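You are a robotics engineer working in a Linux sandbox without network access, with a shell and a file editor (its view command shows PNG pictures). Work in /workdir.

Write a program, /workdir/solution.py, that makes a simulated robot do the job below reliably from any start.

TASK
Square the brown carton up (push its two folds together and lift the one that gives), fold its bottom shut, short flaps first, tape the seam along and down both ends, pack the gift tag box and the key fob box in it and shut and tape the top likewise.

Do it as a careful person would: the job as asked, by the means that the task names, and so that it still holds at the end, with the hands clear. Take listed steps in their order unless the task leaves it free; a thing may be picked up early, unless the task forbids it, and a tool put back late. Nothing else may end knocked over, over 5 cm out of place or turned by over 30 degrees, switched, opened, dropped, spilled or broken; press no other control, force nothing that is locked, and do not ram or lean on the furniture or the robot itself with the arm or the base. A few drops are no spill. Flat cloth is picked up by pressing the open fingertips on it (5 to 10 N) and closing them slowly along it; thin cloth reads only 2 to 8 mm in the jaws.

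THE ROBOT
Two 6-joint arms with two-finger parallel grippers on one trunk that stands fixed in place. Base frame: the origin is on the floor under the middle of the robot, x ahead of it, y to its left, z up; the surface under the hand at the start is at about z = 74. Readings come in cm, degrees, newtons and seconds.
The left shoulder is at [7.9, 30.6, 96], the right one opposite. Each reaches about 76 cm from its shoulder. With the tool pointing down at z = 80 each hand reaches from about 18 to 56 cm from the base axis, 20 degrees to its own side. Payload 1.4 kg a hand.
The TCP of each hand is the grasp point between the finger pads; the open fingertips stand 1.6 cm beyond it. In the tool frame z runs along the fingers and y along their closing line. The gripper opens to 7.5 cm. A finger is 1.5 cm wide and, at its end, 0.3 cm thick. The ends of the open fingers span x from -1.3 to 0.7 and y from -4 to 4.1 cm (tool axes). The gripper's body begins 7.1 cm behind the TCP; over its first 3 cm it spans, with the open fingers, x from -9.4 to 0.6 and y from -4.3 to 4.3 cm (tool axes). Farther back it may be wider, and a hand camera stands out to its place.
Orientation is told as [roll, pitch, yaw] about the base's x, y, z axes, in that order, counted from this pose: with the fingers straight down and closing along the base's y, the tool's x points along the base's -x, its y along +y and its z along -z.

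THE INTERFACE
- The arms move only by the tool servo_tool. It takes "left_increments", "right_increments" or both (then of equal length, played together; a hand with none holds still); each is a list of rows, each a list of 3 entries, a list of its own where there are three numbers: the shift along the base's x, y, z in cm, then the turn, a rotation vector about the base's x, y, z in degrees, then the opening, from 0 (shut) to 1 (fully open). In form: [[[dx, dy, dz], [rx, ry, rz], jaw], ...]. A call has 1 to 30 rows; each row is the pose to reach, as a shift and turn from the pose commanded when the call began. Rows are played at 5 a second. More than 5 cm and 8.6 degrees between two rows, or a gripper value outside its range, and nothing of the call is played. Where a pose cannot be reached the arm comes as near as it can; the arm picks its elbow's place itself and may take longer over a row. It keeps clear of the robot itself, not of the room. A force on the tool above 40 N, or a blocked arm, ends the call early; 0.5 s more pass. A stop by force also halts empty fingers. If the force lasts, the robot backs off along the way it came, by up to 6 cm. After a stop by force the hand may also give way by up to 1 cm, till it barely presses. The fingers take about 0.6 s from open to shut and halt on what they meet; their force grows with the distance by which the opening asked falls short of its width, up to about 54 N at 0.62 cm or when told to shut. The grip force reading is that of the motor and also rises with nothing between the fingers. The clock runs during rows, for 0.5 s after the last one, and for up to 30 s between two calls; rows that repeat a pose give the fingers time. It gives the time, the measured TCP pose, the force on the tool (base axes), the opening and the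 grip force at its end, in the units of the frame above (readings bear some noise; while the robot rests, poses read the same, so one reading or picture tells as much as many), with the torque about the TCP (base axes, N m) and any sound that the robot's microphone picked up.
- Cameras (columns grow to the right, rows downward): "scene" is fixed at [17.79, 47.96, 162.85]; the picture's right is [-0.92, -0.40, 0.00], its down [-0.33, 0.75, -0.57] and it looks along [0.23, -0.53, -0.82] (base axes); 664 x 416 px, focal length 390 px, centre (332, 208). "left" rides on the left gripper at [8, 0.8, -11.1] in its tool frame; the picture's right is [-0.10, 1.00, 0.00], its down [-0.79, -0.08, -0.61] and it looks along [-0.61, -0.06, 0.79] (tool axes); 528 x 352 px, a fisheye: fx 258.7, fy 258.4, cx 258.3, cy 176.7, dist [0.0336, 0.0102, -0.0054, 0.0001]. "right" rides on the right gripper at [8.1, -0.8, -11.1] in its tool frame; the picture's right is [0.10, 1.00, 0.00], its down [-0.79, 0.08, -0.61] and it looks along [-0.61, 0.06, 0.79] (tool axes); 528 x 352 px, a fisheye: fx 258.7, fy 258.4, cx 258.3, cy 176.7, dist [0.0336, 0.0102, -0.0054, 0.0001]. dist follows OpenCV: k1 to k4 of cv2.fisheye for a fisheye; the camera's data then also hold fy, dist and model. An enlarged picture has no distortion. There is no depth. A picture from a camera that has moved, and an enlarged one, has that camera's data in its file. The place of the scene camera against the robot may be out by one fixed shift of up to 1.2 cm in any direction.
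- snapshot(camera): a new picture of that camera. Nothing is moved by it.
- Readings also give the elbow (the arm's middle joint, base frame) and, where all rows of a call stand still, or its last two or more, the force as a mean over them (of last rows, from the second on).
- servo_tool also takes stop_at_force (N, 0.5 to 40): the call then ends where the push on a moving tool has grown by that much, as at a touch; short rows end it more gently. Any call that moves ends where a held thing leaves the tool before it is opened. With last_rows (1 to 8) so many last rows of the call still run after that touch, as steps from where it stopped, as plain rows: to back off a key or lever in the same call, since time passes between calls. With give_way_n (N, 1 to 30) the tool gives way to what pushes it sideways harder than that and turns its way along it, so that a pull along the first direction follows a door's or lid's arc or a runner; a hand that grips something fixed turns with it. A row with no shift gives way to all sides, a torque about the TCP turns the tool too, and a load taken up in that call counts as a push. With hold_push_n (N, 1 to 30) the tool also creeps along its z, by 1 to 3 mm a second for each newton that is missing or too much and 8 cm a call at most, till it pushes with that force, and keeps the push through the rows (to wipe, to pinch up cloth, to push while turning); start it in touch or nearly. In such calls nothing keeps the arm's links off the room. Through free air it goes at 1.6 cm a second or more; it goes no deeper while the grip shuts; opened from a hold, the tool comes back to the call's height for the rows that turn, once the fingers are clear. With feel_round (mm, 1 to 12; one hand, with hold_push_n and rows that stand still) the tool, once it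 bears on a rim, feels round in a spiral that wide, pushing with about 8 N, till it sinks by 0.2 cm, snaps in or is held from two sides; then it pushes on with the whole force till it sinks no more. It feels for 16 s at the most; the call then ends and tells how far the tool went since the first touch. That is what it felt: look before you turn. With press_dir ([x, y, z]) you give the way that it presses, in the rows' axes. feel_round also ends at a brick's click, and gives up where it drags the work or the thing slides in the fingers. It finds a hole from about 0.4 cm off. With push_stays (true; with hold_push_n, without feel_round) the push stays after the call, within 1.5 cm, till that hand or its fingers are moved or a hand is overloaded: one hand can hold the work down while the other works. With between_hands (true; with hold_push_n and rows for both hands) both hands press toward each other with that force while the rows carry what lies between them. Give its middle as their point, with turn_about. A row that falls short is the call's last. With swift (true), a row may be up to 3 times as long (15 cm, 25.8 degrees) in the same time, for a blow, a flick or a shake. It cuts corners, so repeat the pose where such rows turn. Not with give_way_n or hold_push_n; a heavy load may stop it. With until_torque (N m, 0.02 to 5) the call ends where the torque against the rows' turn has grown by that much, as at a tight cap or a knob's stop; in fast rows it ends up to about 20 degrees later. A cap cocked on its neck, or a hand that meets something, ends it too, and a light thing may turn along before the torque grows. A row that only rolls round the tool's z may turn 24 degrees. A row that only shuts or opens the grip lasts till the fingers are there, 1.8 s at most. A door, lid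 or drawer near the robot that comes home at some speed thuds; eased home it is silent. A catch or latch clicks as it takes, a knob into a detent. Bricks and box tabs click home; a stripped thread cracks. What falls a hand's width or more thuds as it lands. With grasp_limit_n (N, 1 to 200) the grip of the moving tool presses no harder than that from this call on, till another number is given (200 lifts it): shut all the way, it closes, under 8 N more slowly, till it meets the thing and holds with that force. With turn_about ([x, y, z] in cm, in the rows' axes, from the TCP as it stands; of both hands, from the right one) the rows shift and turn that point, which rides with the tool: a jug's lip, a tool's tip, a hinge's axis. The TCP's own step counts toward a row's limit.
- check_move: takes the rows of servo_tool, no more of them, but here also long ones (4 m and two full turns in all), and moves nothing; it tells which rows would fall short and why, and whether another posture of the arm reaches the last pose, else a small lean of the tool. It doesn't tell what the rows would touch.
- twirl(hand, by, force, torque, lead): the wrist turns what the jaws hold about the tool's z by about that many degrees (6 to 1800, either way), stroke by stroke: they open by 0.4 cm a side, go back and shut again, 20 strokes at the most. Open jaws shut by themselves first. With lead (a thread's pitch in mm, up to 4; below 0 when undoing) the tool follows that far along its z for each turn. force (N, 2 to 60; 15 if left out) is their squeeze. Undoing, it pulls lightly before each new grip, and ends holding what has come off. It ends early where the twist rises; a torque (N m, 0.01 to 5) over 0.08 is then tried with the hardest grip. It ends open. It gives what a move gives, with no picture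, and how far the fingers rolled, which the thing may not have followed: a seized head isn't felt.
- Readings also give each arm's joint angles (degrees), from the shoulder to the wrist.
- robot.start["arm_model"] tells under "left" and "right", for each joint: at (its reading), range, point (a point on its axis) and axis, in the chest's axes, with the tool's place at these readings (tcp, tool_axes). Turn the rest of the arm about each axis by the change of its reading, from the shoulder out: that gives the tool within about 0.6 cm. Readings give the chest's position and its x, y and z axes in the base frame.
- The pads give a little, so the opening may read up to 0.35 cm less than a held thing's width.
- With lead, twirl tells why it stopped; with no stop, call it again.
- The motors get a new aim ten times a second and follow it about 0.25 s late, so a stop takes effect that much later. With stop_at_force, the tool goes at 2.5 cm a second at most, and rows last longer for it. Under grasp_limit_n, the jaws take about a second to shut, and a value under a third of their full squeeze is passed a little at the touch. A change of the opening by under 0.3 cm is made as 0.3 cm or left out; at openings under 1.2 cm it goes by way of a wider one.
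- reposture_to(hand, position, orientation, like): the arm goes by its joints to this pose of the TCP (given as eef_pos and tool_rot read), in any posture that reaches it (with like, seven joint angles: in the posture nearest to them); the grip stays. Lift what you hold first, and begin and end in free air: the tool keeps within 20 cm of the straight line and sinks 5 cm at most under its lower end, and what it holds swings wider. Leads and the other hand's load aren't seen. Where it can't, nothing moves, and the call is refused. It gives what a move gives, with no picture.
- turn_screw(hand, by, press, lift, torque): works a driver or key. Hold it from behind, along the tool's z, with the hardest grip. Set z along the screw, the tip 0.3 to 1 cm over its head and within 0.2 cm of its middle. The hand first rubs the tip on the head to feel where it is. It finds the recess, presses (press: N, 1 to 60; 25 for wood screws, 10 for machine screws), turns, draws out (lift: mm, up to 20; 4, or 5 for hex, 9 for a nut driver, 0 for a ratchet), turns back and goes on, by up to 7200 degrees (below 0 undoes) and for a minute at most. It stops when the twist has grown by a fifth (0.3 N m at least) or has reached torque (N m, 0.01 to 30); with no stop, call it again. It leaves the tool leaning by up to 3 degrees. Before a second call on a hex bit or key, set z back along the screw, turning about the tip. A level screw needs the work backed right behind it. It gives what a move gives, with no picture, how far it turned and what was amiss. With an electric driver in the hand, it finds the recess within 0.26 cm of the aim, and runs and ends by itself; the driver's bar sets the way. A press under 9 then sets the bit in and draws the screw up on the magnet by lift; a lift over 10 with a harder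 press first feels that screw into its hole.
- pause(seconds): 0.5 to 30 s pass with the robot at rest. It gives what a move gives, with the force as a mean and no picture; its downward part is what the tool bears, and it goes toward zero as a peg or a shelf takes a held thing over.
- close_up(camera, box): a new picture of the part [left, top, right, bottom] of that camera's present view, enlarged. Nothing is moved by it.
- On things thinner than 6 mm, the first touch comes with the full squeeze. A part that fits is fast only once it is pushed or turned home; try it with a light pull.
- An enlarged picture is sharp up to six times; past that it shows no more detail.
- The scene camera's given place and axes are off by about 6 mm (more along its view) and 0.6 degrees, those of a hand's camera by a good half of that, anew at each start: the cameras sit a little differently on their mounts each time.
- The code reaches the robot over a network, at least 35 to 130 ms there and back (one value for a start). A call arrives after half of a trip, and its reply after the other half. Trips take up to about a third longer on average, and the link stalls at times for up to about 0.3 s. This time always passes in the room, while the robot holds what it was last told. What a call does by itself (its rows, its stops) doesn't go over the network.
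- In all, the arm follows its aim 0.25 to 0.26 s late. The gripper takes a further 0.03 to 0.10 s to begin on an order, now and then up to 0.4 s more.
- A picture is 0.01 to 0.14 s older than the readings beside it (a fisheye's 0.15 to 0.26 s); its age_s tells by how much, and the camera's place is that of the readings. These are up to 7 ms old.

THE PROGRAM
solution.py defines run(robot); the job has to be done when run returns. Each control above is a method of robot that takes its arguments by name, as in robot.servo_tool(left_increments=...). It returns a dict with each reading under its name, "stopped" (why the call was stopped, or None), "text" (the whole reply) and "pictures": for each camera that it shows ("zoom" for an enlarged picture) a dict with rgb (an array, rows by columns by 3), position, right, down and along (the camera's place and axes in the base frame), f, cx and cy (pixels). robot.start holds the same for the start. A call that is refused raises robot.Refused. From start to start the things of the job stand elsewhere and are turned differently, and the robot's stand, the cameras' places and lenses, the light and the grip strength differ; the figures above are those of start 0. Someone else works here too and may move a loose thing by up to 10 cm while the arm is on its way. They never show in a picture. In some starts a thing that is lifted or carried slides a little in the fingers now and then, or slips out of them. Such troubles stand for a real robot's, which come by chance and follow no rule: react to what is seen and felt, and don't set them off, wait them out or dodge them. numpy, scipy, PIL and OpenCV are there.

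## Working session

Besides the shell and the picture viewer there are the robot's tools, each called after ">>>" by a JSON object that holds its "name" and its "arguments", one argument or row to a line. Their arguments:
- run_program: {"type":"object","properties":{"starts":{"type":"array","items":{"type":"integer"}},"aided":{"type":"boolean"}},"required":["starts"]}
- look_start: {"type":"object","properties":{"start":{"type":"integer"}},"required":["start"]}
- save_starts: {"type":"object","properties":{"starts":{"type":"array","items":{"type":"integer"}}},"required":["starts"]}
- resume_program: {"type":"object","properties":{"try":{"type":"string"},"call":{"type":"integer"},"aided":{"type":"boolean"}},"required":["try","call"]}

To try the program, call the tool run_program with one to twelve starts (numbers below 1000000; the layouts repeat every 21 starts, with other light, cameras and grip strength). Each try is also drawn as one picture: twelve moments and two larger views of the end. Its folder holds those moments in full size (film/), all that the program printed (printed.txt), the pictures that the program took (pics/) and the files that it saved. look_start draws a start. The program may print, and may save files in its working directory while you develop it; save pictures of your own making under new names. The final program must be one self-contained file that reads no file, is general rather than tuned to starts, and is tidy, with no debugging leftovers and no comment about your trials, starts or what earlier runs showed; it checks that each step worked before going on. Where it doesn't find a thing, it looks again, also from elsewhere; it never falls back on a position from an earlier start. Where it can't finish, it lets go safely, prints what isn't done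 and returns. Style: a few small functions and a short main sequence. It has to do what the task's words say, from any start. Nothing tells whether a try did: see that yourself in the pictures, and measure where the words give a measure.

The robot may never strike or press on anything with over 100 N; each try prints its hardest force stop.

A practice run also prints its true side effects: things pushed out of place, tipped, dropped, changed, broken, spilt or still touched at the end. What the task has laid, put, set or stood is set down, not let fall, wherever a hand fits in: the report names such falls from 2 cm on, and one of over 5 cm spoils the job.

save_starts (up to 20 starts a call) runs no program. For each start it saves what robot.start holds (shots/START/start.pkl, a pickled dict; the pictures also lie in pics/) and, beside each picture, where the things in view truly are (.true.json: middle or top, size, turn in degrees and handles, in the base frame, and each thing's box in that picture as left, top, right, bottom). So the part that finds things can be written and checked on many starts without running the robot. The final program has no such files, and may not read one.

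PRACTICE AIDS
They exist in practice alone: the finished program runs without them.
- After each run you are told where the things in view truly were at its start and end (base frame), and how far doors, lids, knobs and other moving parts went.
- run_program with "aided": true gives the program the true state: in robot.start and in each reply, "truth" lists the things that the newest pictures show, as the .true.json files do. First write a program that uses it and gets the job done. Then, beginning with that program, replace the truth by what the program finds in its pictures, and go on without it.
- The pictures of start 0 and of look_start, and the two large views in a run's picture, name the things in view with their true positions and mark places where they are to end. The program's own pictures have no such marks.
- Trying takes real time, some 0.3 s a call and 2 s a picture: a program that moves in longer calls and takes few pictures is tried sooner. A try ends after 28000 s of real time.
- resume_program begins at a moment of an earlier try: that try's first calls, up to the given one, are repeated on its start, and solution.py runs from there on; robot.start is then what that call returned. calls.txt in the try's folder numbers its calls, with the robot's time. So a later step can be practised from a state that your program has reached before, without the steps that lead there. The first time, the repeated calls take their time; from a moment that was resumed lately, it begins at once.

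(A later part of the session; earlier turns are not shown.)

```bash
cd /workdir && sed -n 425,517p prog/e_carton.py; cat prog/f_main.py; cat dev/hook.py; cat tmp/h_drop.py; cat dev/recs.py
```

```text
    right.grip(0, 7)
    right.move(*(hanging(tilt) for tilt in range(45, 156, 10)))
    right.grip(0)
    gun.form, right.grasp = UPRIGHT, (vec(-1.5, 0, 2.9), aim(0, 35, 180))
    lay_back(right)


def park_gun(rig):
    """Lays the gun in its resting place, the right way up, wherever it has come down."""
    def is_ready():
        find(gun, arms, [UPRIGHT, OVERTURNED], spans=(25, 25, 180))
        return near(gun.pose, GUN_REST, 4, 10, gun.period) and gun.form is UPRIGHT
    gun, arms, stopover = rig.gun, [rig.right], vec(43, -45, 0)
    for _ in tries("lay the tape gun ready", is_ready, 7):
        with careful(rig):
            if near(gun.pose, GUN_REST, 4, 10, gun.period):
                turn_over(rig)
            elif plan_shift(rig, gun, arms, [GUN_REST, stopover]):
                relocate(rig, gun, arms, [GUN_REST], [stopover], tolerance=4)
            else:
                slide(rig, gun, shifted((52, -43, gun.pose[2]), -13, 0), {rig.right: 13}, 5.7, 42, 11)


def tape_shut(rig):
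    """Shuts the long flaps and tapes them."""
    carton, heard, seen = rig.carton, False, False
    shut, ajar = carton.form._replace(far=90, near=90), carton.form
    for attempt in tries("tape the seam", lambda: heard and seen, 7):
        if min(carton.form.far, carton.form.near) < 75:
            place_carton(rig, TAPING, 2, 6)
        with careful(rig):
            shut_flaps(rig)
            check(fetch_gun(rig) > .85 - .05 * attempt, "the tape gun has slid in the fingers")
            heard = run_tape(rig)
            lay_back(rig.right)
        park_gun(rig)
        seen = any(shows_tape(view, carton) for view in find(carton, rig.arms, [shut, ajar]))
        if seen:
            carton.form = shut


def lower_in(rig, box, grasp, v, way, sweep):
    """Lifts the held box over the flaps and sets it in the carton; the way has (u, height, lean, pitch).
    It comes down beside that way and sweeps across, which pushes a box that lies there out of its place."""
    def at(u, height, lean, pitch, aside=0):
        frame = Frame((*C(u + aside, v, 0)[:2], C.azimuth - 90), height + aside / 6)
        frame.axes = rot(C.V, lean) @ rot(C.U, -pitch) @ frame.axes
        return frame
    left, C = rig.left, Frame(rig.carton.pose)
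    over = [Frame(box.pose, 3), at(20, 12, 0, 6), at(19, 22, 0, 14), at(*way[0], sweep)]
    down, seated = [*(at(*stage, sweep) for stage in way[1:]), at(*way[-1])], grasping(grasp, at(*way[-1]))
    left.move(*(holding(box, grasp, frame) for frame in over), step=2)
    left.move(*(holding(box, grasp, frame) for frame in down), seated, step=.8)
    check(abs(left.gap() - box.width) < .6, f"the {box.name} has slipped")
    check(length(left.pose()[0] - seated.p) < 1.6, f"the {box.name} doesn't go in")
    left.held = None
    rig.things.remove(box)
    left.grip((box.width + .8) / OPENING)
    left.move(*(grasping(grasp, at(*stage)) for stage in way[-2::-1]), step=1.5)


def lies_inside(rig, box):
    """Whether the box's colour shows through the carton's open top."""
    C = seam(rig.carton)
    rig.left.travel(Goal(C(2, 0, FLAP + 7), aim(-45, 25), 1.0))
    view, rim = rig.left.look(), np.array([C(u, v, FLAP) for u in (-10, 10) for v in (-6.5, 6.5)])
    return (view.evidence[box.colour] * cover([view.project(rim)]) > 0).sum() > 150


def stage(rig, box):
    """Sets the box beside the carton's end. If no hand fits round the box, the carton is drawn away first."""
    find(box, [rig.left])
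    try:
        relocate(rig, box, [rig.left], [STAGING], tolerance=3)
    except Failed:
        place_carton(rig, CREASING, 4, 15)
        find(box, [rig.left])
        relocate(rig, box, [rig.left], [STAGING], tolerance=3)
    place_carton(rig, MIDDLE, 2, 5)
    box.pose[2] = wrap(box.pose[2], 0, 180)


def pack(rig, box, off_centre, tilt, v, sweep, way):
    """Puts the box across the carton, holding it off its centre so that the hand fits in as well."""
    grasp = Z * (box.height + .1) - X * off_centre, aim(0, tilt)
    for _ in tries(f"pack the {box.name}", lambda: box not in rig.things):
        stage(rig, box)
        with careful(rig):
            take(rig.left, box, grasp)
            lower_in(rig, box, grasp, v, way, sweep)
        find(rig.carton, rig.arms)
        if box in rig.things and lies_inside(rig, box):
            rig.things.remove(box)


# ---------------------------------------------------------------- the job

def find_things(rig):
    """Finds everything roughly from above, calibrates on the flat carton, then finds the rest exactly."""
    things, views = rig.things, [arm.look() for arm in rig.arms]
    rig.things = [Thing("working place", None, Shape([block((30, -75, 0), (70, 35, 8))]), NONE)]
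    for arm in rig.arms:
        arm.travel(arm.home)
        views.append(arm.look())
    for thing, spans in ((rig.carton, (12, 24, 42)), (rig.tags, (20, 25, 90)), (rig.fobs, (20, 25, 90))):
        thing.pose = next(rough_poses(thing, thing.form, views, spans))
    check(any(calibrate(rig, 3) > .6 for _ in range(3)), "the carton isn't to be seen")
    find(rig.gun, [rig.right], spans=(16, 18, 42))
    rig.gun_home = rig.gun.pose
    for box in (rig.tags, rig.fobs):
        find(box, [rig.left], spans=(11, 11, 90))
    rig.things = things


def set_boxes_aside(rig):
    """Puts each box in its waiting place; one that is in the other's way goes to a stopover first."""
    def is_aside(box):
        return near(box.pose, places[box], 2, 10)
    stopovers = [(x, y, azimuth) for x in (50, 44, 56) for y in (12, 6, 18) for azimuth in (0, 30, -30)]
    places = {rig.fobs: vec(60.5, 21.5, -12), rig.tags: vec(61, 12.5, -12)}
    for _ in tries("set the boxes aside", lambda: all(map(is_aside, places))):
        rig.travel({arm: arm.home for arm in rig.arms})
        box, other = sorted(places, key=lambda box: (is_aside(box), -room_for(rig, box, places[box])))
        if room_for(rig, box, places[box]) > .8 and plan_shift(rig, box, rig.arms, [places[box], *stopovers]):
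            relocate(rig, box, rig.arms, [places[box]], stopovers)
        else:
            relocate(rig, other, rig.arms, [STAGING], stopovers)


def make_room(rig):
    """Sets the boxes and the gun aside and lays the carton in the middle, where both arms calibrate on it."""
    set_boxes_aside(rig)
    lay_out(rig, 5, 90)
    check(any(calibrate(rig, 6) > .7 for _ in range(2)), "the arms can't be calibrated")
    find(rig.gun, [rig.right])
    relocate(rig, rig.gun, [rig.right], [GUN_REST])


def shut_bottom(rig):
    """Stands the tube on its top flaps and folds the bottom ones in."""
    turn_to(rig, Form("standing", 87.4), 90)
    fold_far_flap(rig, packed=False)
    fold_near_flap(rig)


def pack_boxes(rig):
    """Turns the carton onto its taped bottom and sets both boxes in its right half."""
    turn_to(rig, rig.carton.form._replace(stance="on end"), 180)
    turn_to(rig, Form("standing", 92.6, below=90), 180)
    pack(rig, rig.tags, 3.2, 4, 0, 0, [(-1.5, 22, 15, 10), (-3.5, 13, 10, 3), (-5.5, 7, 12, 0), (-7, 1.3, 12, 0)])
    pack(rig, rig.fobs, 2.8, 0, .6, 3, [(1.5, 22, 15, 10), (.8, 13, 10, 4), (.2, 7, 8, 2), (-.2, .9, 7, 0)])


def shut_top(rig):
    fold_far_flap(rig, packed=True)
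    fold_near_flap(rig)


def tidy_up(rig):
    """Puts the tape gun back where it lay and takes the hands clear."""
    relocate(rig, rig.gun, [rig.right], [rig.gun_home])
    for arm in rig.arms:
        arm.travel(arm.home)


STEPS = [("finding the things", find_things), ("making room", make_room), ("squaring the carton up", square_up),
         ("folding the bottom shut", shut_bottom), ("taping the bottom", tape_shut), ("packing the boxes", pack_boxes),
         ("folding the top shut", shut_top), ("taping the top", tape_shut)]


def run(robot):
    rig, left_to_do = Rig(robot), list(STEPS)
    with careful(rig):
        while left_to_do:
            left_to_do[0][1](rig)
            left_to_do.pop(0)
    with careful(rig):
        tidy_up(rig)
    print("Not done: " + ", ".join(name for name, _ in left_to_do) if left_to_do else "Done.")


# ================= dev hook
import sys, pickle, zlib
np.set_printoptions(precision=1, suppress=True, linewidth=200)
D = dict(n=0, seen={}, shots=[], states={}, last={}, theta=2, recs=[], rig=None, t=0, fit=None)
NAMES = {"F": "brown carton", "R": "brown carton right wall", "B": "brown carton back wall", "L": "brown carton left wall"}
for _s, _n in (("F", "front"), ("R", "right"), ("B", "back"), ("L", "left")):
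    NAMES[_s + "BF"], NAMES[_s + "TF"] = f"brown carton {_n} bottom flap", f"brown carton {_n} top flap"
def panels(theta, flaps):
    u, w, n = np.eye(3); s = u * cos(theta) + n * sin(theta); L = -11 * u + n * CARD / 2; out = []
    for name, a, e, ln, hh, inward in (("F", L, u, 22, 5.05, n), ("R", L + 22 * u, s, 15, 4.7, np.cross(s, w)), ("B", L + 15 * s, u, 22, 5.05, -n), ("L", L, s, 15, 4.7, -np.cross(s, w))):
        mid = a + e * ln / 2 - inward * CARD / 2; out.append((name, mid))
        for end, sg in (("B", -1), ("T", 1)):
            f = flaps.get(name + end + "F", 0); out.append((name + end + "F", mid + sg * w * hh + (sg * w * cos(f) + inward * sin(f)) * 3.8))
    return out
def true_carton(S=None):
    S = S or D["seen"]; now = lambda k: S[NAMES[k]]["now"]
    th = [now(k) if k != "B" else 180 - now(k) for k in "LRB" if NAMES[k] in S]
    theta = D["theta"] = th[0] if th else D["theta"]
    flaps = {k: now(k) for k in NAMES if len(k) == 3 and NAMES[k] in S}
    B = panels(theta, flaps); mid = np.mean([b[1] for b in B if len(b[0]) == 1], 0)
    M = np.array([b[1] - mid for b in B if NAMES[b[0]] in S]); P = np.array([S[NAMES[b[0]]]["centre"] for b in B if NAMES[b[0]] in S])
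    if len(P) < 3: return None
    A = Rotation.align_vectors(P - P.mean(0), M - M.mean(0))[0].as_matrix()
    return P.mean(0) - A @ M.mean(0), A, theta, flaps
def true_pose(thing):
    S = D["seen"]
    if thing.colour == "brown":
        t = true_carton()
        if t is None: return None, ""
        c, A, th, fl = t; up = np.abs(A[2]).argmax()
        return vec(*c[:2], bearing(A[:, 1 if up == 0 else 0])), f"z{c[2]:.1f} tilt{np.degrees(np.arccos(min(1,abs(A[2, up])))):.0f} th{th:.0f} " + " ".join(f"{k[:2]}{v:.0f}" for k, v in fl.items() if abs(v) > 3)
    t = S.get({"tape gun": "blue tape gun"}.get(thing.name, thing.name))
    if t is None: return None, ""
    return (vec(*t["handles"][0][:2], t["yaw"]), f"tilt{t.get('tilt', 0)} z{t['handles'][0][2]} " + "OU"[thing.form is UPRIGHT]) if thing.colour == "blue" else (vec(*t["centre"][:2], t["yaw"] + 90), f"z{t['centre'][2]:.1f}")
def where(k=2):
    f, N = sys._getframe(1), []
    while f:
        if f.f_code.co_name[0] not in "<_" and f.f_code.co_name != "print" and f.f_code.co_name not in ("call", "play", "move", "both", "roll", "run", "go", "where", "log", "recognise", "tell", "seat"): N.append(f.f_code.co_name)
        if f.f_code.co_name == "run": break
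        f = f.f_back
    return "<".join(N[:k])
LOG, _print, MAX_TROUBLE = open("log.txt", "w"), print, 9
def log(*a): _print(f"[{D['n']} {D['t']:.0f}s]", *a, file=LOG, flush=True)
def print(*a):
    log(*a); _print(f"[{D['n']}]", *a); D["troubles"] = D.get("troubles", 0) + (a[0] == "Trouble:")
    if D["troubles"] > MAX_TROUBLE: raise Abort
class Abort(BaseException): pass
def tell(thing, tag=""):
    p, info = true_pose(thing)
    if p is None: return log(tag, thing.name, thing.pose, "no truth")
    e = thing.pose - p; e[2] = wrap(e[2], period=thing.period)
    log(tag, thing.name.split()[1], thing.pose, "err", e, info)
def state(rig):
    return dict(arms=[(a.errors, a.order, a.give, a.jaw, a.mount, a.held and a.held.name, a.grasp) for a in rig.arms], casts=[list(a.casts) for a in rig.arms], n=D["n"], extra={k: v for k, v in vars(rig).items() if isinstance(v, (int, float, np.ndarray, bool))},
                things={t.name: (t.pose.copy(), tuple(t.form) if isinstance(t.form, Form) else "O" if t.form is OVERTURNED else None, t in rig.things, None) for t in (rig.carton, rig.tags, rig.fobs, rig.gun)})
def restore(rig, S):
    T = {t.name: t for t in rig.things}; D["n"] = S["n"]; vars(rig).update(S.get("extra", {}))
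    for a, s in zip(rig.arms, S["arms"]): a.errors, a.order, a.give, a.jaw, a.mount, held, a.grasp = s; a.held = T.get(held)
    for a, c in zip(rig.arms, S.get("casts", ())): a.casts = c
    for name, (pose, form, there, home) in S["things"].items():
        t = T[name]; t.pose = pose
        if home is not None and t is rig.gun: rig.gun_home = home
        if form: t.form = OVERTURNED if form == "O" else Form(*form)
        if not there: rig.things.remove(t)
class _Robot:
    def __init__(s, r): s.r, s.start, s.Refused = r, r.start, r.Refused
    def __getattr__(s, name):
        def _f(**k):
            rig = D["rig"]
            if rig: D["states"][D["n"]] = pickle.dumps(state(rig))
            D["n"] += 1
            try: r = getattr(s.r, name)(**k)
            except s.Refused as e: log("REFUSED", where(), e); raise
            D["t"] = r.get("t", D["t"])
            if r.get("truth"): D["seen"] = {t["name"]: t for t in r["truth"]}
            if r.get("stopped"): log("STOP", where(), r["stopped"])
            for l in r["text"].splitlines():
                if l.startswith("heard:") or "out of reach" in l: log(where(), l[:150])
            if rig:
                for t in (rig.tags, rig.fobs, rig.gun):
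                    p = true_pose(t)[0]
                    if p is not None:
                        if t.name in D["last"] and length(p[:2] - D["last"][t.name][:2]) > 1.5 and t not in (rig.left.held, rig.right.held): log("MOVED", t.name, D["last"][t.name], p, where())
                        D["last"][t.name] = p
            if name == "snapshot" and k["camera"] != "scene":
                D["shots"].append((k["camera"], r["pictures"][k["camera"]], {**{a: b for a, b in rig.reading.items() if a not in ("pictures", "truth")}, "errors": (rig.left.errors.copy(), rig.right.errors.copy()), "seen": D["seen"], "n": D["n"]}))
            return r
        return _f
_look, _recognise, _best_fit, _calibrate, _run, _move = Arm.look, recognise, best_fit, calibrate, run, Rig.move
def look(arm):
    v = _look(arm); v.index = len(D["shots"]) - 1; return v
Arm.look = look
def best_fit(*a):
    f = _best_fit(*a); D["fit"].append(f); return f
def recognise(thing, views, forms=(), *a, **k):
    D["fit"] = []; before = thing.pose.copy(); D["recs"].append((D["n"], thing.name, before, [tuple(f) for f in forms or [thing.form] if isinstance(f, Form)], [v.index for v in views], a, k, where()))
    ok = _recognise(thing, views, forms, *a, **k); f = max(D["fit"], key=worth)
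    tell(thing, f"{'' if ok else 'NOT FOUND '}{where()} #{len(D['recs']) - 1} {f.count}/{f.share:.2f} d{length((thing.pose - before)[:2]):.1f} " + (f.form[0][:2] + ",".join(f"{x:.0f}" for x in f.form[1:5]) if isinstance(f.form, Form) and f.form != FLAT else ""))
    return ok
_fetch_gun, _lay_back = fetch_gun, lay_back
def _inhand(arm):
    t = D["seen"].get("blue tape gun"); F = held_frame(arm); return t and (F.of(vec(*t["centre"])), F.of(vec(*t["handles"][0])))
def fetch_gun(rig):
    s = _fetch_gun(rig); log("  seat %.2f" % s, _inhand(rig.right)); return s
def calibrate(rig, count):
    s = _calibrate(rig, count); tell(rig.carton, f"calib {s:.2f} L{rig.left.errors[:9]} R{rig.right.errors[:9]}"); return s
def move(rig, ways, *a, **k):
    _move(rig, ways, *a, **k); w = where(1)
    if w == "run_tape" and rig.right in ways:
        C, a = seam(rig.carton), rig.right; p, R = a.pose(); G = R @ a.grasp[1].T; r = held_frame(a)(*ROLLER)
        log("  roller", C.of(r), "push", a.push(r, [(p + G @ (rig.gun.balance - a.grasp[0]), -Z * rig.gun.weight)]) @ C.axes, "axis", np.degrees(G[:, 2] @ C.axes)[::2], "slope %.0f" % np.degrees(np.arctan2(-G[2, 0], -G[:, 0] @ C.U)), "slack %.0f" % a.slack(ways[a]), true_pose(rig.carton)[0], true_pose(rig.carton)[1][:14])
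    elif any(x in w for x in VERBOSE):
        t = true_pose(rig.carton)
        log(" ", w, *[f"{arm.name[0]} miss{arm.pose()[0] - g[-1].p}" for arm, g in ways.items()], t[0], t[1])
Rig.move = move
VERBOSE = ("slide", "push_folds", "tumble", "centre", "short", "crease", "drag", "shut_flaps", "run_tape", "lower_in")
RESUME, ONLY = None, None
class _Rig(Rig):
    def __init__(s, robot):
        if RESUME and not robot.start.get("pictures", {}).keys() >= {"left", "right"}:
            robot.start = {**robot.start, "pictures": {h: dict(position=NONE, right=X, down=Y, along=Z) for h in ("left", "right")}}
        super().__init__(robot); D["rig"] = s
        if RESUME: restore(s, pickle.loads(RESUME))
Rig = _Rig
def run(robot):
    r = _Robot(robot); D["seen"] = {t["name"]: t for t in robot.start.get("truth", [])}
    if ONLY: STEPS[:] = ONLY
    STEPS[:] = [(n, (lambda rig, n=n, f=f: (log("=====", n), f(rig)))) for n, f in STEPS]
    try: _run(r)
    except Abort: pass
    finally:
        pickle.dump((robot.start, D["shots"], D["seen"], D["recs"]), open("data.pkl", "wb")); pickle.dump(D["states"], open("states.pkl", "wb"))


# test: let a box go on its way into the carton
_m2, _run2, _inside = Rig.move, run, lies_inside
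CASES = [("gift", 0, 1.0), ("gift", 1, .3), ("gift", 1, .6), ("key", 0, 1.0), ("key", 1, .4), ("gift", 0, .82)]
def move2(rig, ways, *a, **k):
    if sys._getframe(2).f_code.co_name == "lower_in" and rig.left.held and D.get("case"):
        name, part, share = D["case"]
        if rig.left.held.name.startswith(name) and (k["step"] < 1) == part:
            D["case"] = None; G = ways[rig.left]
            if part: G = G[:1] if share < .5 else G[:2]
            elif share < 1: G = [*G[:-1], G[-1]._replace(p=G[-2].p + (G[-1].p - G[-2].p) * .7)]
            _m2(rig, {rig.left: G}, *a, **k); rig.left.grip(1); rig.call("pause", seconds=1)
            log("DROPPED", name, part, share)
            rig.left.held.width += 10; h = rig.left.held
            D["fix"] = h
            raise Failed("test drop")
    return _m2(rig, ways, *a, **k)
Rig.move = move2
_let_go = let_go
def let_go(rig):
    _let_go(rig); h = D.pop("fix", None)
    if h: h.width -= 10
def lies_inside(rig, box):
    s = _inside(rig, box); log("inside", s, {k: (t["centre"], t["yaw"], t.get("tilt")) for k, t in D["seen"].items() if k.endswith("box")}); return s
def run(robot):
    import os
    D["case"] = CASES[int(abs(robot.start["left_eef_pos"][0]) * 100 + abs(robot.start["right_eef_pos"][1]) * 100 + .5) % 6]
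    log(D["case"], os.getcwd()); _run2(robot)
exec(open('/workdir/dev/lib.py').read())
_h=open('/workdir/dev/hook.py').read()
exec(_h[:_h.index('def where')])
def load(run):
    st,shots,T,recs=pickle.load(open(f'/workdir/runs/{run}/data.pkl','rb'))
    return st,shots,recs
class Rec:
    def __init__(s,data,i):
        st,shots,recs=data
        s.n,name,s.before,forms,idx,s.a,s.k,s.where=recs[i][:8]
        s.rig,s.views=views_of(st,[shots[j] for j in idx])
        s.thing=next(t for t in s.rig.things if t.name==name); s.thing.pose=s.before.copy()
        s.forms=[Form(*f) for f in forms]
        if s.forms: s.thing.form=s.forms[0]
        D['seen']={}
        for j in idx: D['seen'].update(shots[j][2]['seen'])
        s.true,s.info=true_pose(s.thing)
        s.tc=true_carton() if name=='brown carton' else None
        if s.true is not None: s.true[2]=wrap(s.true[2],s.before[2],180 if name!='tape gun' else 360)
```

```bash
cd /workdir && cat prog/b_rig.py
```

```text
# ---------------------------------------------------------------- moving

# A true tool pose; loads are the (point, force) pairs that act on the hand there.
Goal = namedtuple("Goal", "p R jaw loads", defaults=[None, ()])


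def fingertip(tip, R, jaw=0.0, push=NONE):
    return Goal(tip - R @ TIP, R, jaw, [(tip, -push)])


class Arm:
    """One arm: its calibration, what it was last told and what it holds."""

    def __init__(self, rig, name, side):
        self.rig, self.name, self.side = rig, name, side
        self.shoulder = vec(6, 30 * side, 96)
        self.home = Goal(vec(25, 22 * side, 111), aim(-45 * side, 40), 1.0)
        self.errors = np.zeros(15)  # joint zeros, tool shift, camera shift, camera turn
        self.order, self.give = self.read(), np.zeros(6)  # the commanded angles, and how far loads bend them
        self.jaw, self.held, self.grasp, self.casts, self.adrift = 1.0, None, None, [], False
        middle = vec(35, 25 * side, 90)
        self.drift = np.radians(levers(self.shoulder, inverse(self.shoulder, middle, DOWN), middle))
        camera, (p, R, _, _) = rig.reading["pictures"][name], forward(self.shoulder, self.order)
        self.mount = R.T @ (camera["position"] - p), R.T @ camera_axes(camera)

    @property
    def other(self):
        return self.rig.arms[self.side > 0]

    def base(self, errors=None):
        """The true shoulder: whatever the joint zeros, the readings are nearly right in the middle of the range."""
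        errors = self.errors if errors is None else errors
        return self.shoulder + errors[6:9] - errors[:6] @ self.drift

    def read(self):
        R = Rotation.from_euler("xyz", self.rig.reading[self.name + "_tool_rot"], degrees=True).as_matrix() @ DOWN
        return inverse(self.shoulder, vec(*self.rig.reading[self.name + "_eef_pos"]), R)

    def anchor(self):
        """A call that ended early leaves the commanded pose unknown; this sets it anew, once there is room."""
        p, R = forward(self.shoulder, self.order)[:2]
        angles = Rotation.from_matrix(R @ DOWN).as_euler("xyz", degrees=True)
        with suppress(self.rig.robot.Refused):
            self.rig.robot.reposture_to(hand=self.name, position=p.tolist(), orientation=angles.tolist(),
                                        like=list(self.rig.reading[self.name + "_joint angles"]))
            self.adrift = False

    def joints(self):
        return self.read() + self.errors[:6]

    def pose(self):
        return forward(self.base(), self.joints())[:2]

    def tip(self):
        p, R = self.pose()
        return p + R @ TIP

    def gap(self):
        return self.rig.reading[self.name + "_finger_gap"]

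    def push(self, point, loads=()):
        """The force that the hand puts out at a point, beyond bearing the known loads."""
        base, q = self.base(), self.joints()
        torque = (self.order - self.read()) * STIFFNESS + sum(levers(base, q, at) @ force for at, force in loads)
        return np.linalg.lstsq(levers(base, q, point) / FRICTION[:, None], torque / FRICTION, rcond=None)[0]

    def solve(self, goal):
        """The command for a goal, and how far the goal's loads bend the joints."""
        q = inverse(self.base(), goal.p, goal.R)
        give = sum((levers(self.base(), q, at) @ force for at, force in goal.loads), np.zeros(6)) / STIFFNESS
        return q - give - self.errors[:6], give

    def slack(self, goals):
        return min(margin(self.solve(goal)[0]) for goal in goals)

    def move(self, *goals, **pace):
        self.rig.move({self: goals}, **pace)

    def grip(self, jaw, force=200):
        self.rig.play({self: [(self.order, jaw)]}, 1, 1, rest=4, grasp_limit_n=force)

    def spheres(self, postures, jaw):
        """Centres and radii of spheres over the hand, what it holds and the links, for many postures."""
        p, R, chain, _ = forward(self.base(), postures)
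        load = self.held.form.solids if self.held else []
        points = np.vstack(hand_parts(jaw) + [(solid.surface() - self.grasp[0]) @ self.grasp[1] for solid in load])
        links = [chain[i] + (chain[i + 1] - chain[i]) * t for i, n in ((1, 3), (2, 6), (3, 2))
                 for t in np.linspace(0, 1, n + 1)[1:]]
        centres = np.concatenate([p[:, None] + points @ R.transpose(0, 2, 1), np.stack(links, 1)], 1)
        return centres, np.r_[np.zeros(len(points)), np.full(len(links), 3.5)]

    def clearance(self, postures, jaw, skip=None):
        """For each posture, the least distance to the room, the things, the other arm and the shoulder."""
        centres, radii = self.spheres(postures, jaw)
        things = [thing for thing in self.rig.things if thing not in (skip, self.held, self.other.held)]
        gaps = np.min([s.distance(centres) for s in ROOM + [s for thing in things for s in thing.solids()]], axis=0)
        points, sizes = self.other.spheres(self.other.joints()[None], self.other.jaw)
        apart = np.array([(cdist(row, points[0]) - sizes).min(1) for row in centres]) - 2.5
        own = np.where(radii, np.inf, length(centres - self.shoulder) - 5.5)
        return (np.min([gaps, apart, own], axis=0) - radii).min(1)

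    def room(self, goals, jaw, skip=None):
        return self.clearance(np.array([inverse(self.base(), goal.p, goal.R) for goal in goals]), jaw, skip)

    def route(self, corners, jaw):
        """Postures along a route in joint space, and by how much it keeps clear of everything."""
        legs = [np.linspace(a, b, int(np.abs(b - a).max() / 3) + 2)[1:] for a, b in zip(corners, corners[1:])]
        postures = np.vstack([corners[0], *legs])
        gaps = self.clearance(postures, jaw)
        gone = np.r_[0, np.cumsum(length(np.diff(forward(NONE, postures)[0], axis=0)))]
        need = np.minimum(2.5, np.minimum(gaps[0] + gone / 6, gaps[-1] + (gone[-1] - gone) / 6) - .4)
        return postures, (gaps - need).min()

    def detours(self, start, end):
        """Routes to try: straight, over the top, by way of home, then through random postures."""
        def raised(q, height):
            p, R, _, _ = forward(NONE, q)
            return np.clip(inverse(NONE, p + Z * height, R), LIMITS[:, 0] + 8, LIMITS[:, 1] - 8)
        yield [start, end]
        for height in (5, 10, 16):
            yield [start, raised((start + end) / 2, height), end]
            yield [start, raised(start, height), raised(end, height), end]
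        yield [start, raised(start, 5), inverse(self.shoulder, *self.home[:2]), raised(end, 5), end]
        chance = np.random.default_rng(0)
        for spread in np.linspace(6, 30, 150):
            yield [start, *(raised(q + chance.normal(0, spread, 6), 6) for q in (start, end)), end]

    def travel(self, goal):
        """Goes to a goal through free air, round whatever is in the way."""
        (order, give), zeros = self.solve(goal), self.errors[:6]
        check(margin(order) >= 0, f"the {self.name} arm can't reach {goal.p.round()}")
        jaw, best = self.jaw if goal.jaw is None else goal.jaw, (None, -np.inf)
        for corners in self.detours(self.order + self.give + zeros, order + give + zeros):
            best = max(best, self.route(corners, max(jaw, self.jaw)), key=lambda route: route[1])
            if best[1] >= 0:
                break
        check(best[1] > -1, f"the {self.name} arm has no free way to {goal.p.round()}")
        postures = best[0] - np.linspace(self.give, give, len(best[0])) - zeros
        self.give = give
        self.rig.play({self: [(q, jaw) for q in spaced(postures)]}, step=4.8, turn=8.4)

    def look(self):
        self.rig.call("pause", seconds=.5)
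        return View(self, self.rig.robot.snapshot(camera=self.name)["pictures"][self.name])


class Rig:
    """The two arms and what is known of the things around them."""

    def __init__(self, robot):
        self.robot, self.reading, self.heard = robot, robot.start, []
        self.carton = Thing("brown carton", "brown", FLAT, (48, -22, -85))
        self.tags = Box("gift tag box", "green", (12.5, 5.2, 7.5), (50, 10, 0))
        self.fobs = Box("key fob box", "red", (11, 5, 6), (50, 10, 0))
        self.gun = Gun("tape gun", "blue", UPRIGHT, (43, -53, 0))
        self.gun_home = self.gun.pose
        self.things = [self.carton, self.tags, self.fobs, self.gun]
        self.arms = self.left, self.right = Arm(self, "left", 1), Arm(self, "right", -1)

    def call(self, control, **options):
        try:
            self.reading = getattr(self.robot, control)(**options)
        except self.robot.Refused as refusal:
            self.reading = {**self.reading, "text": "", "stopped": str(refusal)}
        lines = self.reading["text"].splitlines()
        self.heard += [sound for line in lines if line.startswith("heard:") for sound in line[6:].strip().split(", ")]
        trouble = self.reading["stopped"] or next((line for line in lines if "out of reach" in line), None)
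        for arm in self.arms if trouble else ():
            arm.order, arm.give, arm.adrift = arm.read(), np.zeros(6), True
        check(not trouble, trouble)

    def play(self, orders, step, turn, rest=0, **options):
        """Leads the arms together through lists of (joint command, jaw), on straight lines."""
        for arm in orders:
            if arm.adrift:
                arm.anchor()
        rows = {arm: [] for arm in orders}
        start = last = {arm: forward(arm.shoulder, arm.order)[:2] for arm in orders}
        for stage in zip(*orders.values()):
            ends = {arm: forward(arm.shoulder, q)[:2] for arm, (q, _) in zip(orders, stage)}
            legs = {arm: (p - last[arm][0], to_rotvec(R @ last[arm][1].T)) for arm, (p, R) in ends.items()}
            count = int(max(max(length(d) / step, length(w) / turn) for d, w in legs.values())) + 1
            for arm, (_, jaw) in zip(orders, stage):
                arm.jaw = arm.jaw if jaw is None else jaw
                (p, R), (d, w), shares = last[arm], legs[arm], np.arange(1, count + 1) / count
                rows[arm] += [(p + d * t, from_rotvec(w * t) @ R, float(arm.jaw)) for t in shares]
            last = ends
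        rows = {arm: way + way[-1:] * rest for arm, way in rows.items()}
        while any(rows.values()):
            count = min(min(30, within_half_turn(start[arm][1], way)) for arm, way in rows.items())
            for arm, way in rows.items():
                (p0, R0), rows[arm], start[arm] = start[arm], way[count:], way[count - 1][:2]
                options[arm.name + "_increments"] = [[(p - p0).tolist(), to_rotvec(R @ R0.T).tolist(), jaw]
                                                     for p, R, jaw in way[:count]]
                arm.order = inverse(arm.shoulder, *start[arm])
            self.call("servo_tool", **options)

    def move(self, ways, step=1.0, turn=6.0, rest=0):
        """Moves one arm, or both together, through lists of goals."""
        for arm, goals in ways.items():
            check(arm.slack(goals) >= 0, f"the {arm.name} arm can't reach all of the way to {goals[-1].p.round()}")
        for arm, goals in ways.items():
            arm.give = arm.solve(goals[-1])[1]
        self.play({arm: [(arm.solve(goal)[0], goal.jaw) for goal in goals] for arm, goals in ways.items()},
                  step, turn, rest)

    def travel(self, goals):
        """Takes the arms to their goals one after the other; one that is in the way makes room."""
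        arms = sorted(goals, key=lambda arm: -arm.room([goals[arm]], 1.0)[0])
        if arms[0].room([goals[arms[0]]], 1.0)[0] < 1.5:
            arms[0].other.travel(arms[0].other.home)
        for arm in arms:
            arm.travel(goals[arm])

    def both(self, goal, *stages, **pace):
        """Moves both arms through goal(arm, *stage) for each stage."""
        self.move({arm: [goal(arm, *stage) for stage in stages] for arm in self.arms}, **pace)


def within_half_turn(R0, rows):
    return next((i for i, row in enumerate(rows) if np.trace(row[1] @ R0.T) < -.9), len(rows))


def spaced(postures):
    """The same route with one posture for each row that the servo plays."""
    p, R, _, _ = forward(NONE, postures)
    turns = length(to_rotvec(R[1:] @ R[:-1].transpose(0, 2, 1)))
    rows = np.r_[0, np.cumsum(np.maximum(length(np.diff(p, axis=0)) / 3.5, turns / 7.5) + 1e-6)]
    marks = np.linspace(0, rows[-1], int(rows[-1]) + 2)[1:]
    return np.column_stack([np.interp(marks, rows, q) for q in postures.T])
```

```bash
cd /workdir && grep -n "STAGING\b.*=\|^MIDDLE\|^CREASING\|^TAPING\|GUN_REST.*=" prog/e_carton.py | head; sed -n 1,14p prog/e_carton.py; cat dev/ed.py; cat dev/lib.py | head -40; cat rs.sh; ./lg.sh 138_start152 430 470 190
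```

```text
6:TAPING, STAGING, GUN_REST = vec(45.2, -2.2, 163), vec(43, 21, 0), vec(47, -46, -102)
443:                relocate(rig, gun, arms, [GUN_REST], [stopover], tolerance=4)
498:        relocate(rig, box, [rig.left], [STAGING], tolerance=3)
502:        relocate(rig, box, [rig.left], [STAGING], tolerance=3)


# ---------------------------------------------------------------- squaring the carton and turning it over

SQUARING, MIDDLE, CREASING = vec(39, -7.5, -90), vec(42.5, -1, 90), vec(51.5, -19.5, 97.5)
TAPING, STAGING, GUN_REST = vec(45.2, -2.2, 163), vec(43, 21, 0), vec(47, -46, -102)
TUBES = [Form("lying", 72), Form("lying", 40)]


def lay_out(rig, distance, angle):
    """Lays the flat carton in the middle, as nearly as that."""
    carton = rig.carton
    for _ in tries("lay the carton in the middle", lambda: near(carton.pose, SQUARING, distance, angle), 5):
        with careful(rig):
def sub(f,a,b):
    f={'a':'a_model','b':'b_rig','c':'c_see','d':'d_handle','e':'e_carton','f':'f_main'}.get(f,f); f=f if '/' in f else f'/workdir/prog/{f}.py'
    s=open(f).read(); assert s.count(a)==1,(f,a,s.count(a)); open(f,'w').write(s.replace(a,b))
def span(f,a,b,new):
    """replace from a up to (not including) b"""
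    f={'a':'a_model','b':'b_rig','c':'c_see','d':'d_handle','e':'e_carton','f':'f_main'}.get(f,f); f=f if '/' in f else f'/workdir/prog/{f}.py'
    s=open(f).read(); assert s.count(a)==1,(f,a,s.count(a)); i=s.index(a); j=s.index(b,i+1) if b else len(s); open(f,'w').write(s[:i]+new+s[j:])
import sys,runpy,os,time,pickle,glob,json; sys.path.insert(0,'/workdir/dev'); from mock import *
os.chdir('/workdir/tmp')
for _f in sorted(glob.glob('/workdir/prog/*.py')): exec(compile(open(_f).read(),_f,'exec'))
from PIL import Image
np.set_printoptions(precision=2,suppress=True,linewidth=170)
class Still:
    def __init__(s,start): s.start=start
def views_of(start,shots):
    rig=Rig(Still(start)); V=[]
    for h,pic,r in shots:
        rig.reading=r
        if 'errors' in r: rig.left.errors,rig.right.errors=r['errors']
        V.append(View(getattr(rig,h),pic))
    return rig,V
def run_views(run):
    st,shots,T=pickle.load(open(f'/workdir/runs/{run}/data.pkl','rb'))[:3]
    return (*views_of(st,shots),T)
def sheet(ims,cols=4,scale=.5,out='/workdir/tmp/m.png'):
    ims=[cv2.resize(np.uint8(np.clip(i,0,255)),None,fx=scale,fy=scale,interpolation=cv2.INTER_AREA if scale<1 else cv2.INTER_CUBIC) for i in ims]
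    ims+=[ims[0]*0]*(-len(ims)%cols)
    Image.fromarray(np.vstack([np.hstack(ims[i:i+cols]) for i in range(0,len(ims),cols)])).save(out)
def draw(v,things,w=4):
    im=np.ascontiguousarray(cv2.resize(np.uint8(np.clip(v.rgb,0,255)),None,fx=2,fy=2,interpolation=cv2.INTER_CUBIC))
    for t in things:
        S=shown(t)
        for p in outline(v,S)[1]: cv2.circle(im,tuple(np.int32((p*2+.5)*8)),14,(255,0,255),-1,shift=3)
        for p in match(v,t.colour,S,w).pixels: cv2.circle(im,tuple(np.int32((p*2+.5)*8)),12,(0,255,255),-1,shift=3)
    return im
def flat(pose): return Thing('carton','brown',FLAT,pose)
def true_flat(T):
    c=T['brown carton']; return vec(*(vec(*c['centre'])+rot(Z,c['yaw'])@X*7.5)[:2],c['yaw'])
def true_box(T,n): return vec(*T[n]['centre'][:2],T[n]['yaw']+90)
def true_gun(T): g=T['blue tape gun']; return vec(*g['handles'][0][:2],g['yaw'])
#!/bin/bash
# rs.sh RUN CALL 'python: ONLY = ...' : build for resume_program
cd /workdir; python3 - "$@" > tmp/_resume.py <<'P'
import sys,pickle
S=pickle.load(open(f'runs/{sys.argv[1]}/states.pkl','rb')); n=int(sys.argv[2])
a,b=pickle.loads(S[n-1]),pickle.loads(S.get(n,S[n-1])); b['n']=n
b['arms']=[(y[0],x[1],x[2],x[3],*y[4:]) for x,y in zip(a['arms'],b['arms'])]
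print('RESUME =',repr(pickle.dumps(b))); print(sys.argv[3])
P
./b.sh dev/hook.py tmp/_resume.py
[432 777s] confirm<take #45 73/1.00 d0.1 fob [60.5 21.6 -12.1] err [0.2 0.1 -0.1] z77.0
[440 792s] relocate<stage #46 75/1.00 d0.2 fob [43.2 21.1 -0.1] err [0.1 -0. -1.1] z77.0
[443 795s] confirm<take #47 76/1.00 d0.1 fob [43. 21.1 -0.1] err [-0.1 0. -1.1] z77.0
[446 804s] STOP lower_in<pack stopped in row 13 (left hand): the held thing left the tool; the commanded pose is now the measured one
[446 804s] lower_in<pack heard: thud
[446 804s] Trouble: stopped in row 13 (left hand): the held thing left the tool; the commanded pose is now the measured one
[456 814s] find<pack #48 307/0.93 d0.1 st93,-2,2,0 [42.6 -1.2 90.3] err [-0.2 0. -0.7] z79.2 th87 FB90 RB92 BB90 LB90
[462 821s] find<stage #49 31/0.54 d1.5 fob [43.3 17.9 -24.8] err [2.2 -1. -4.8] z79.5
[467 828s] confirm<take #50 35/0.50 d0.7 fob [43.6 18.5 -14.5] err [2.5 -0.4 5.5] z79.5
```

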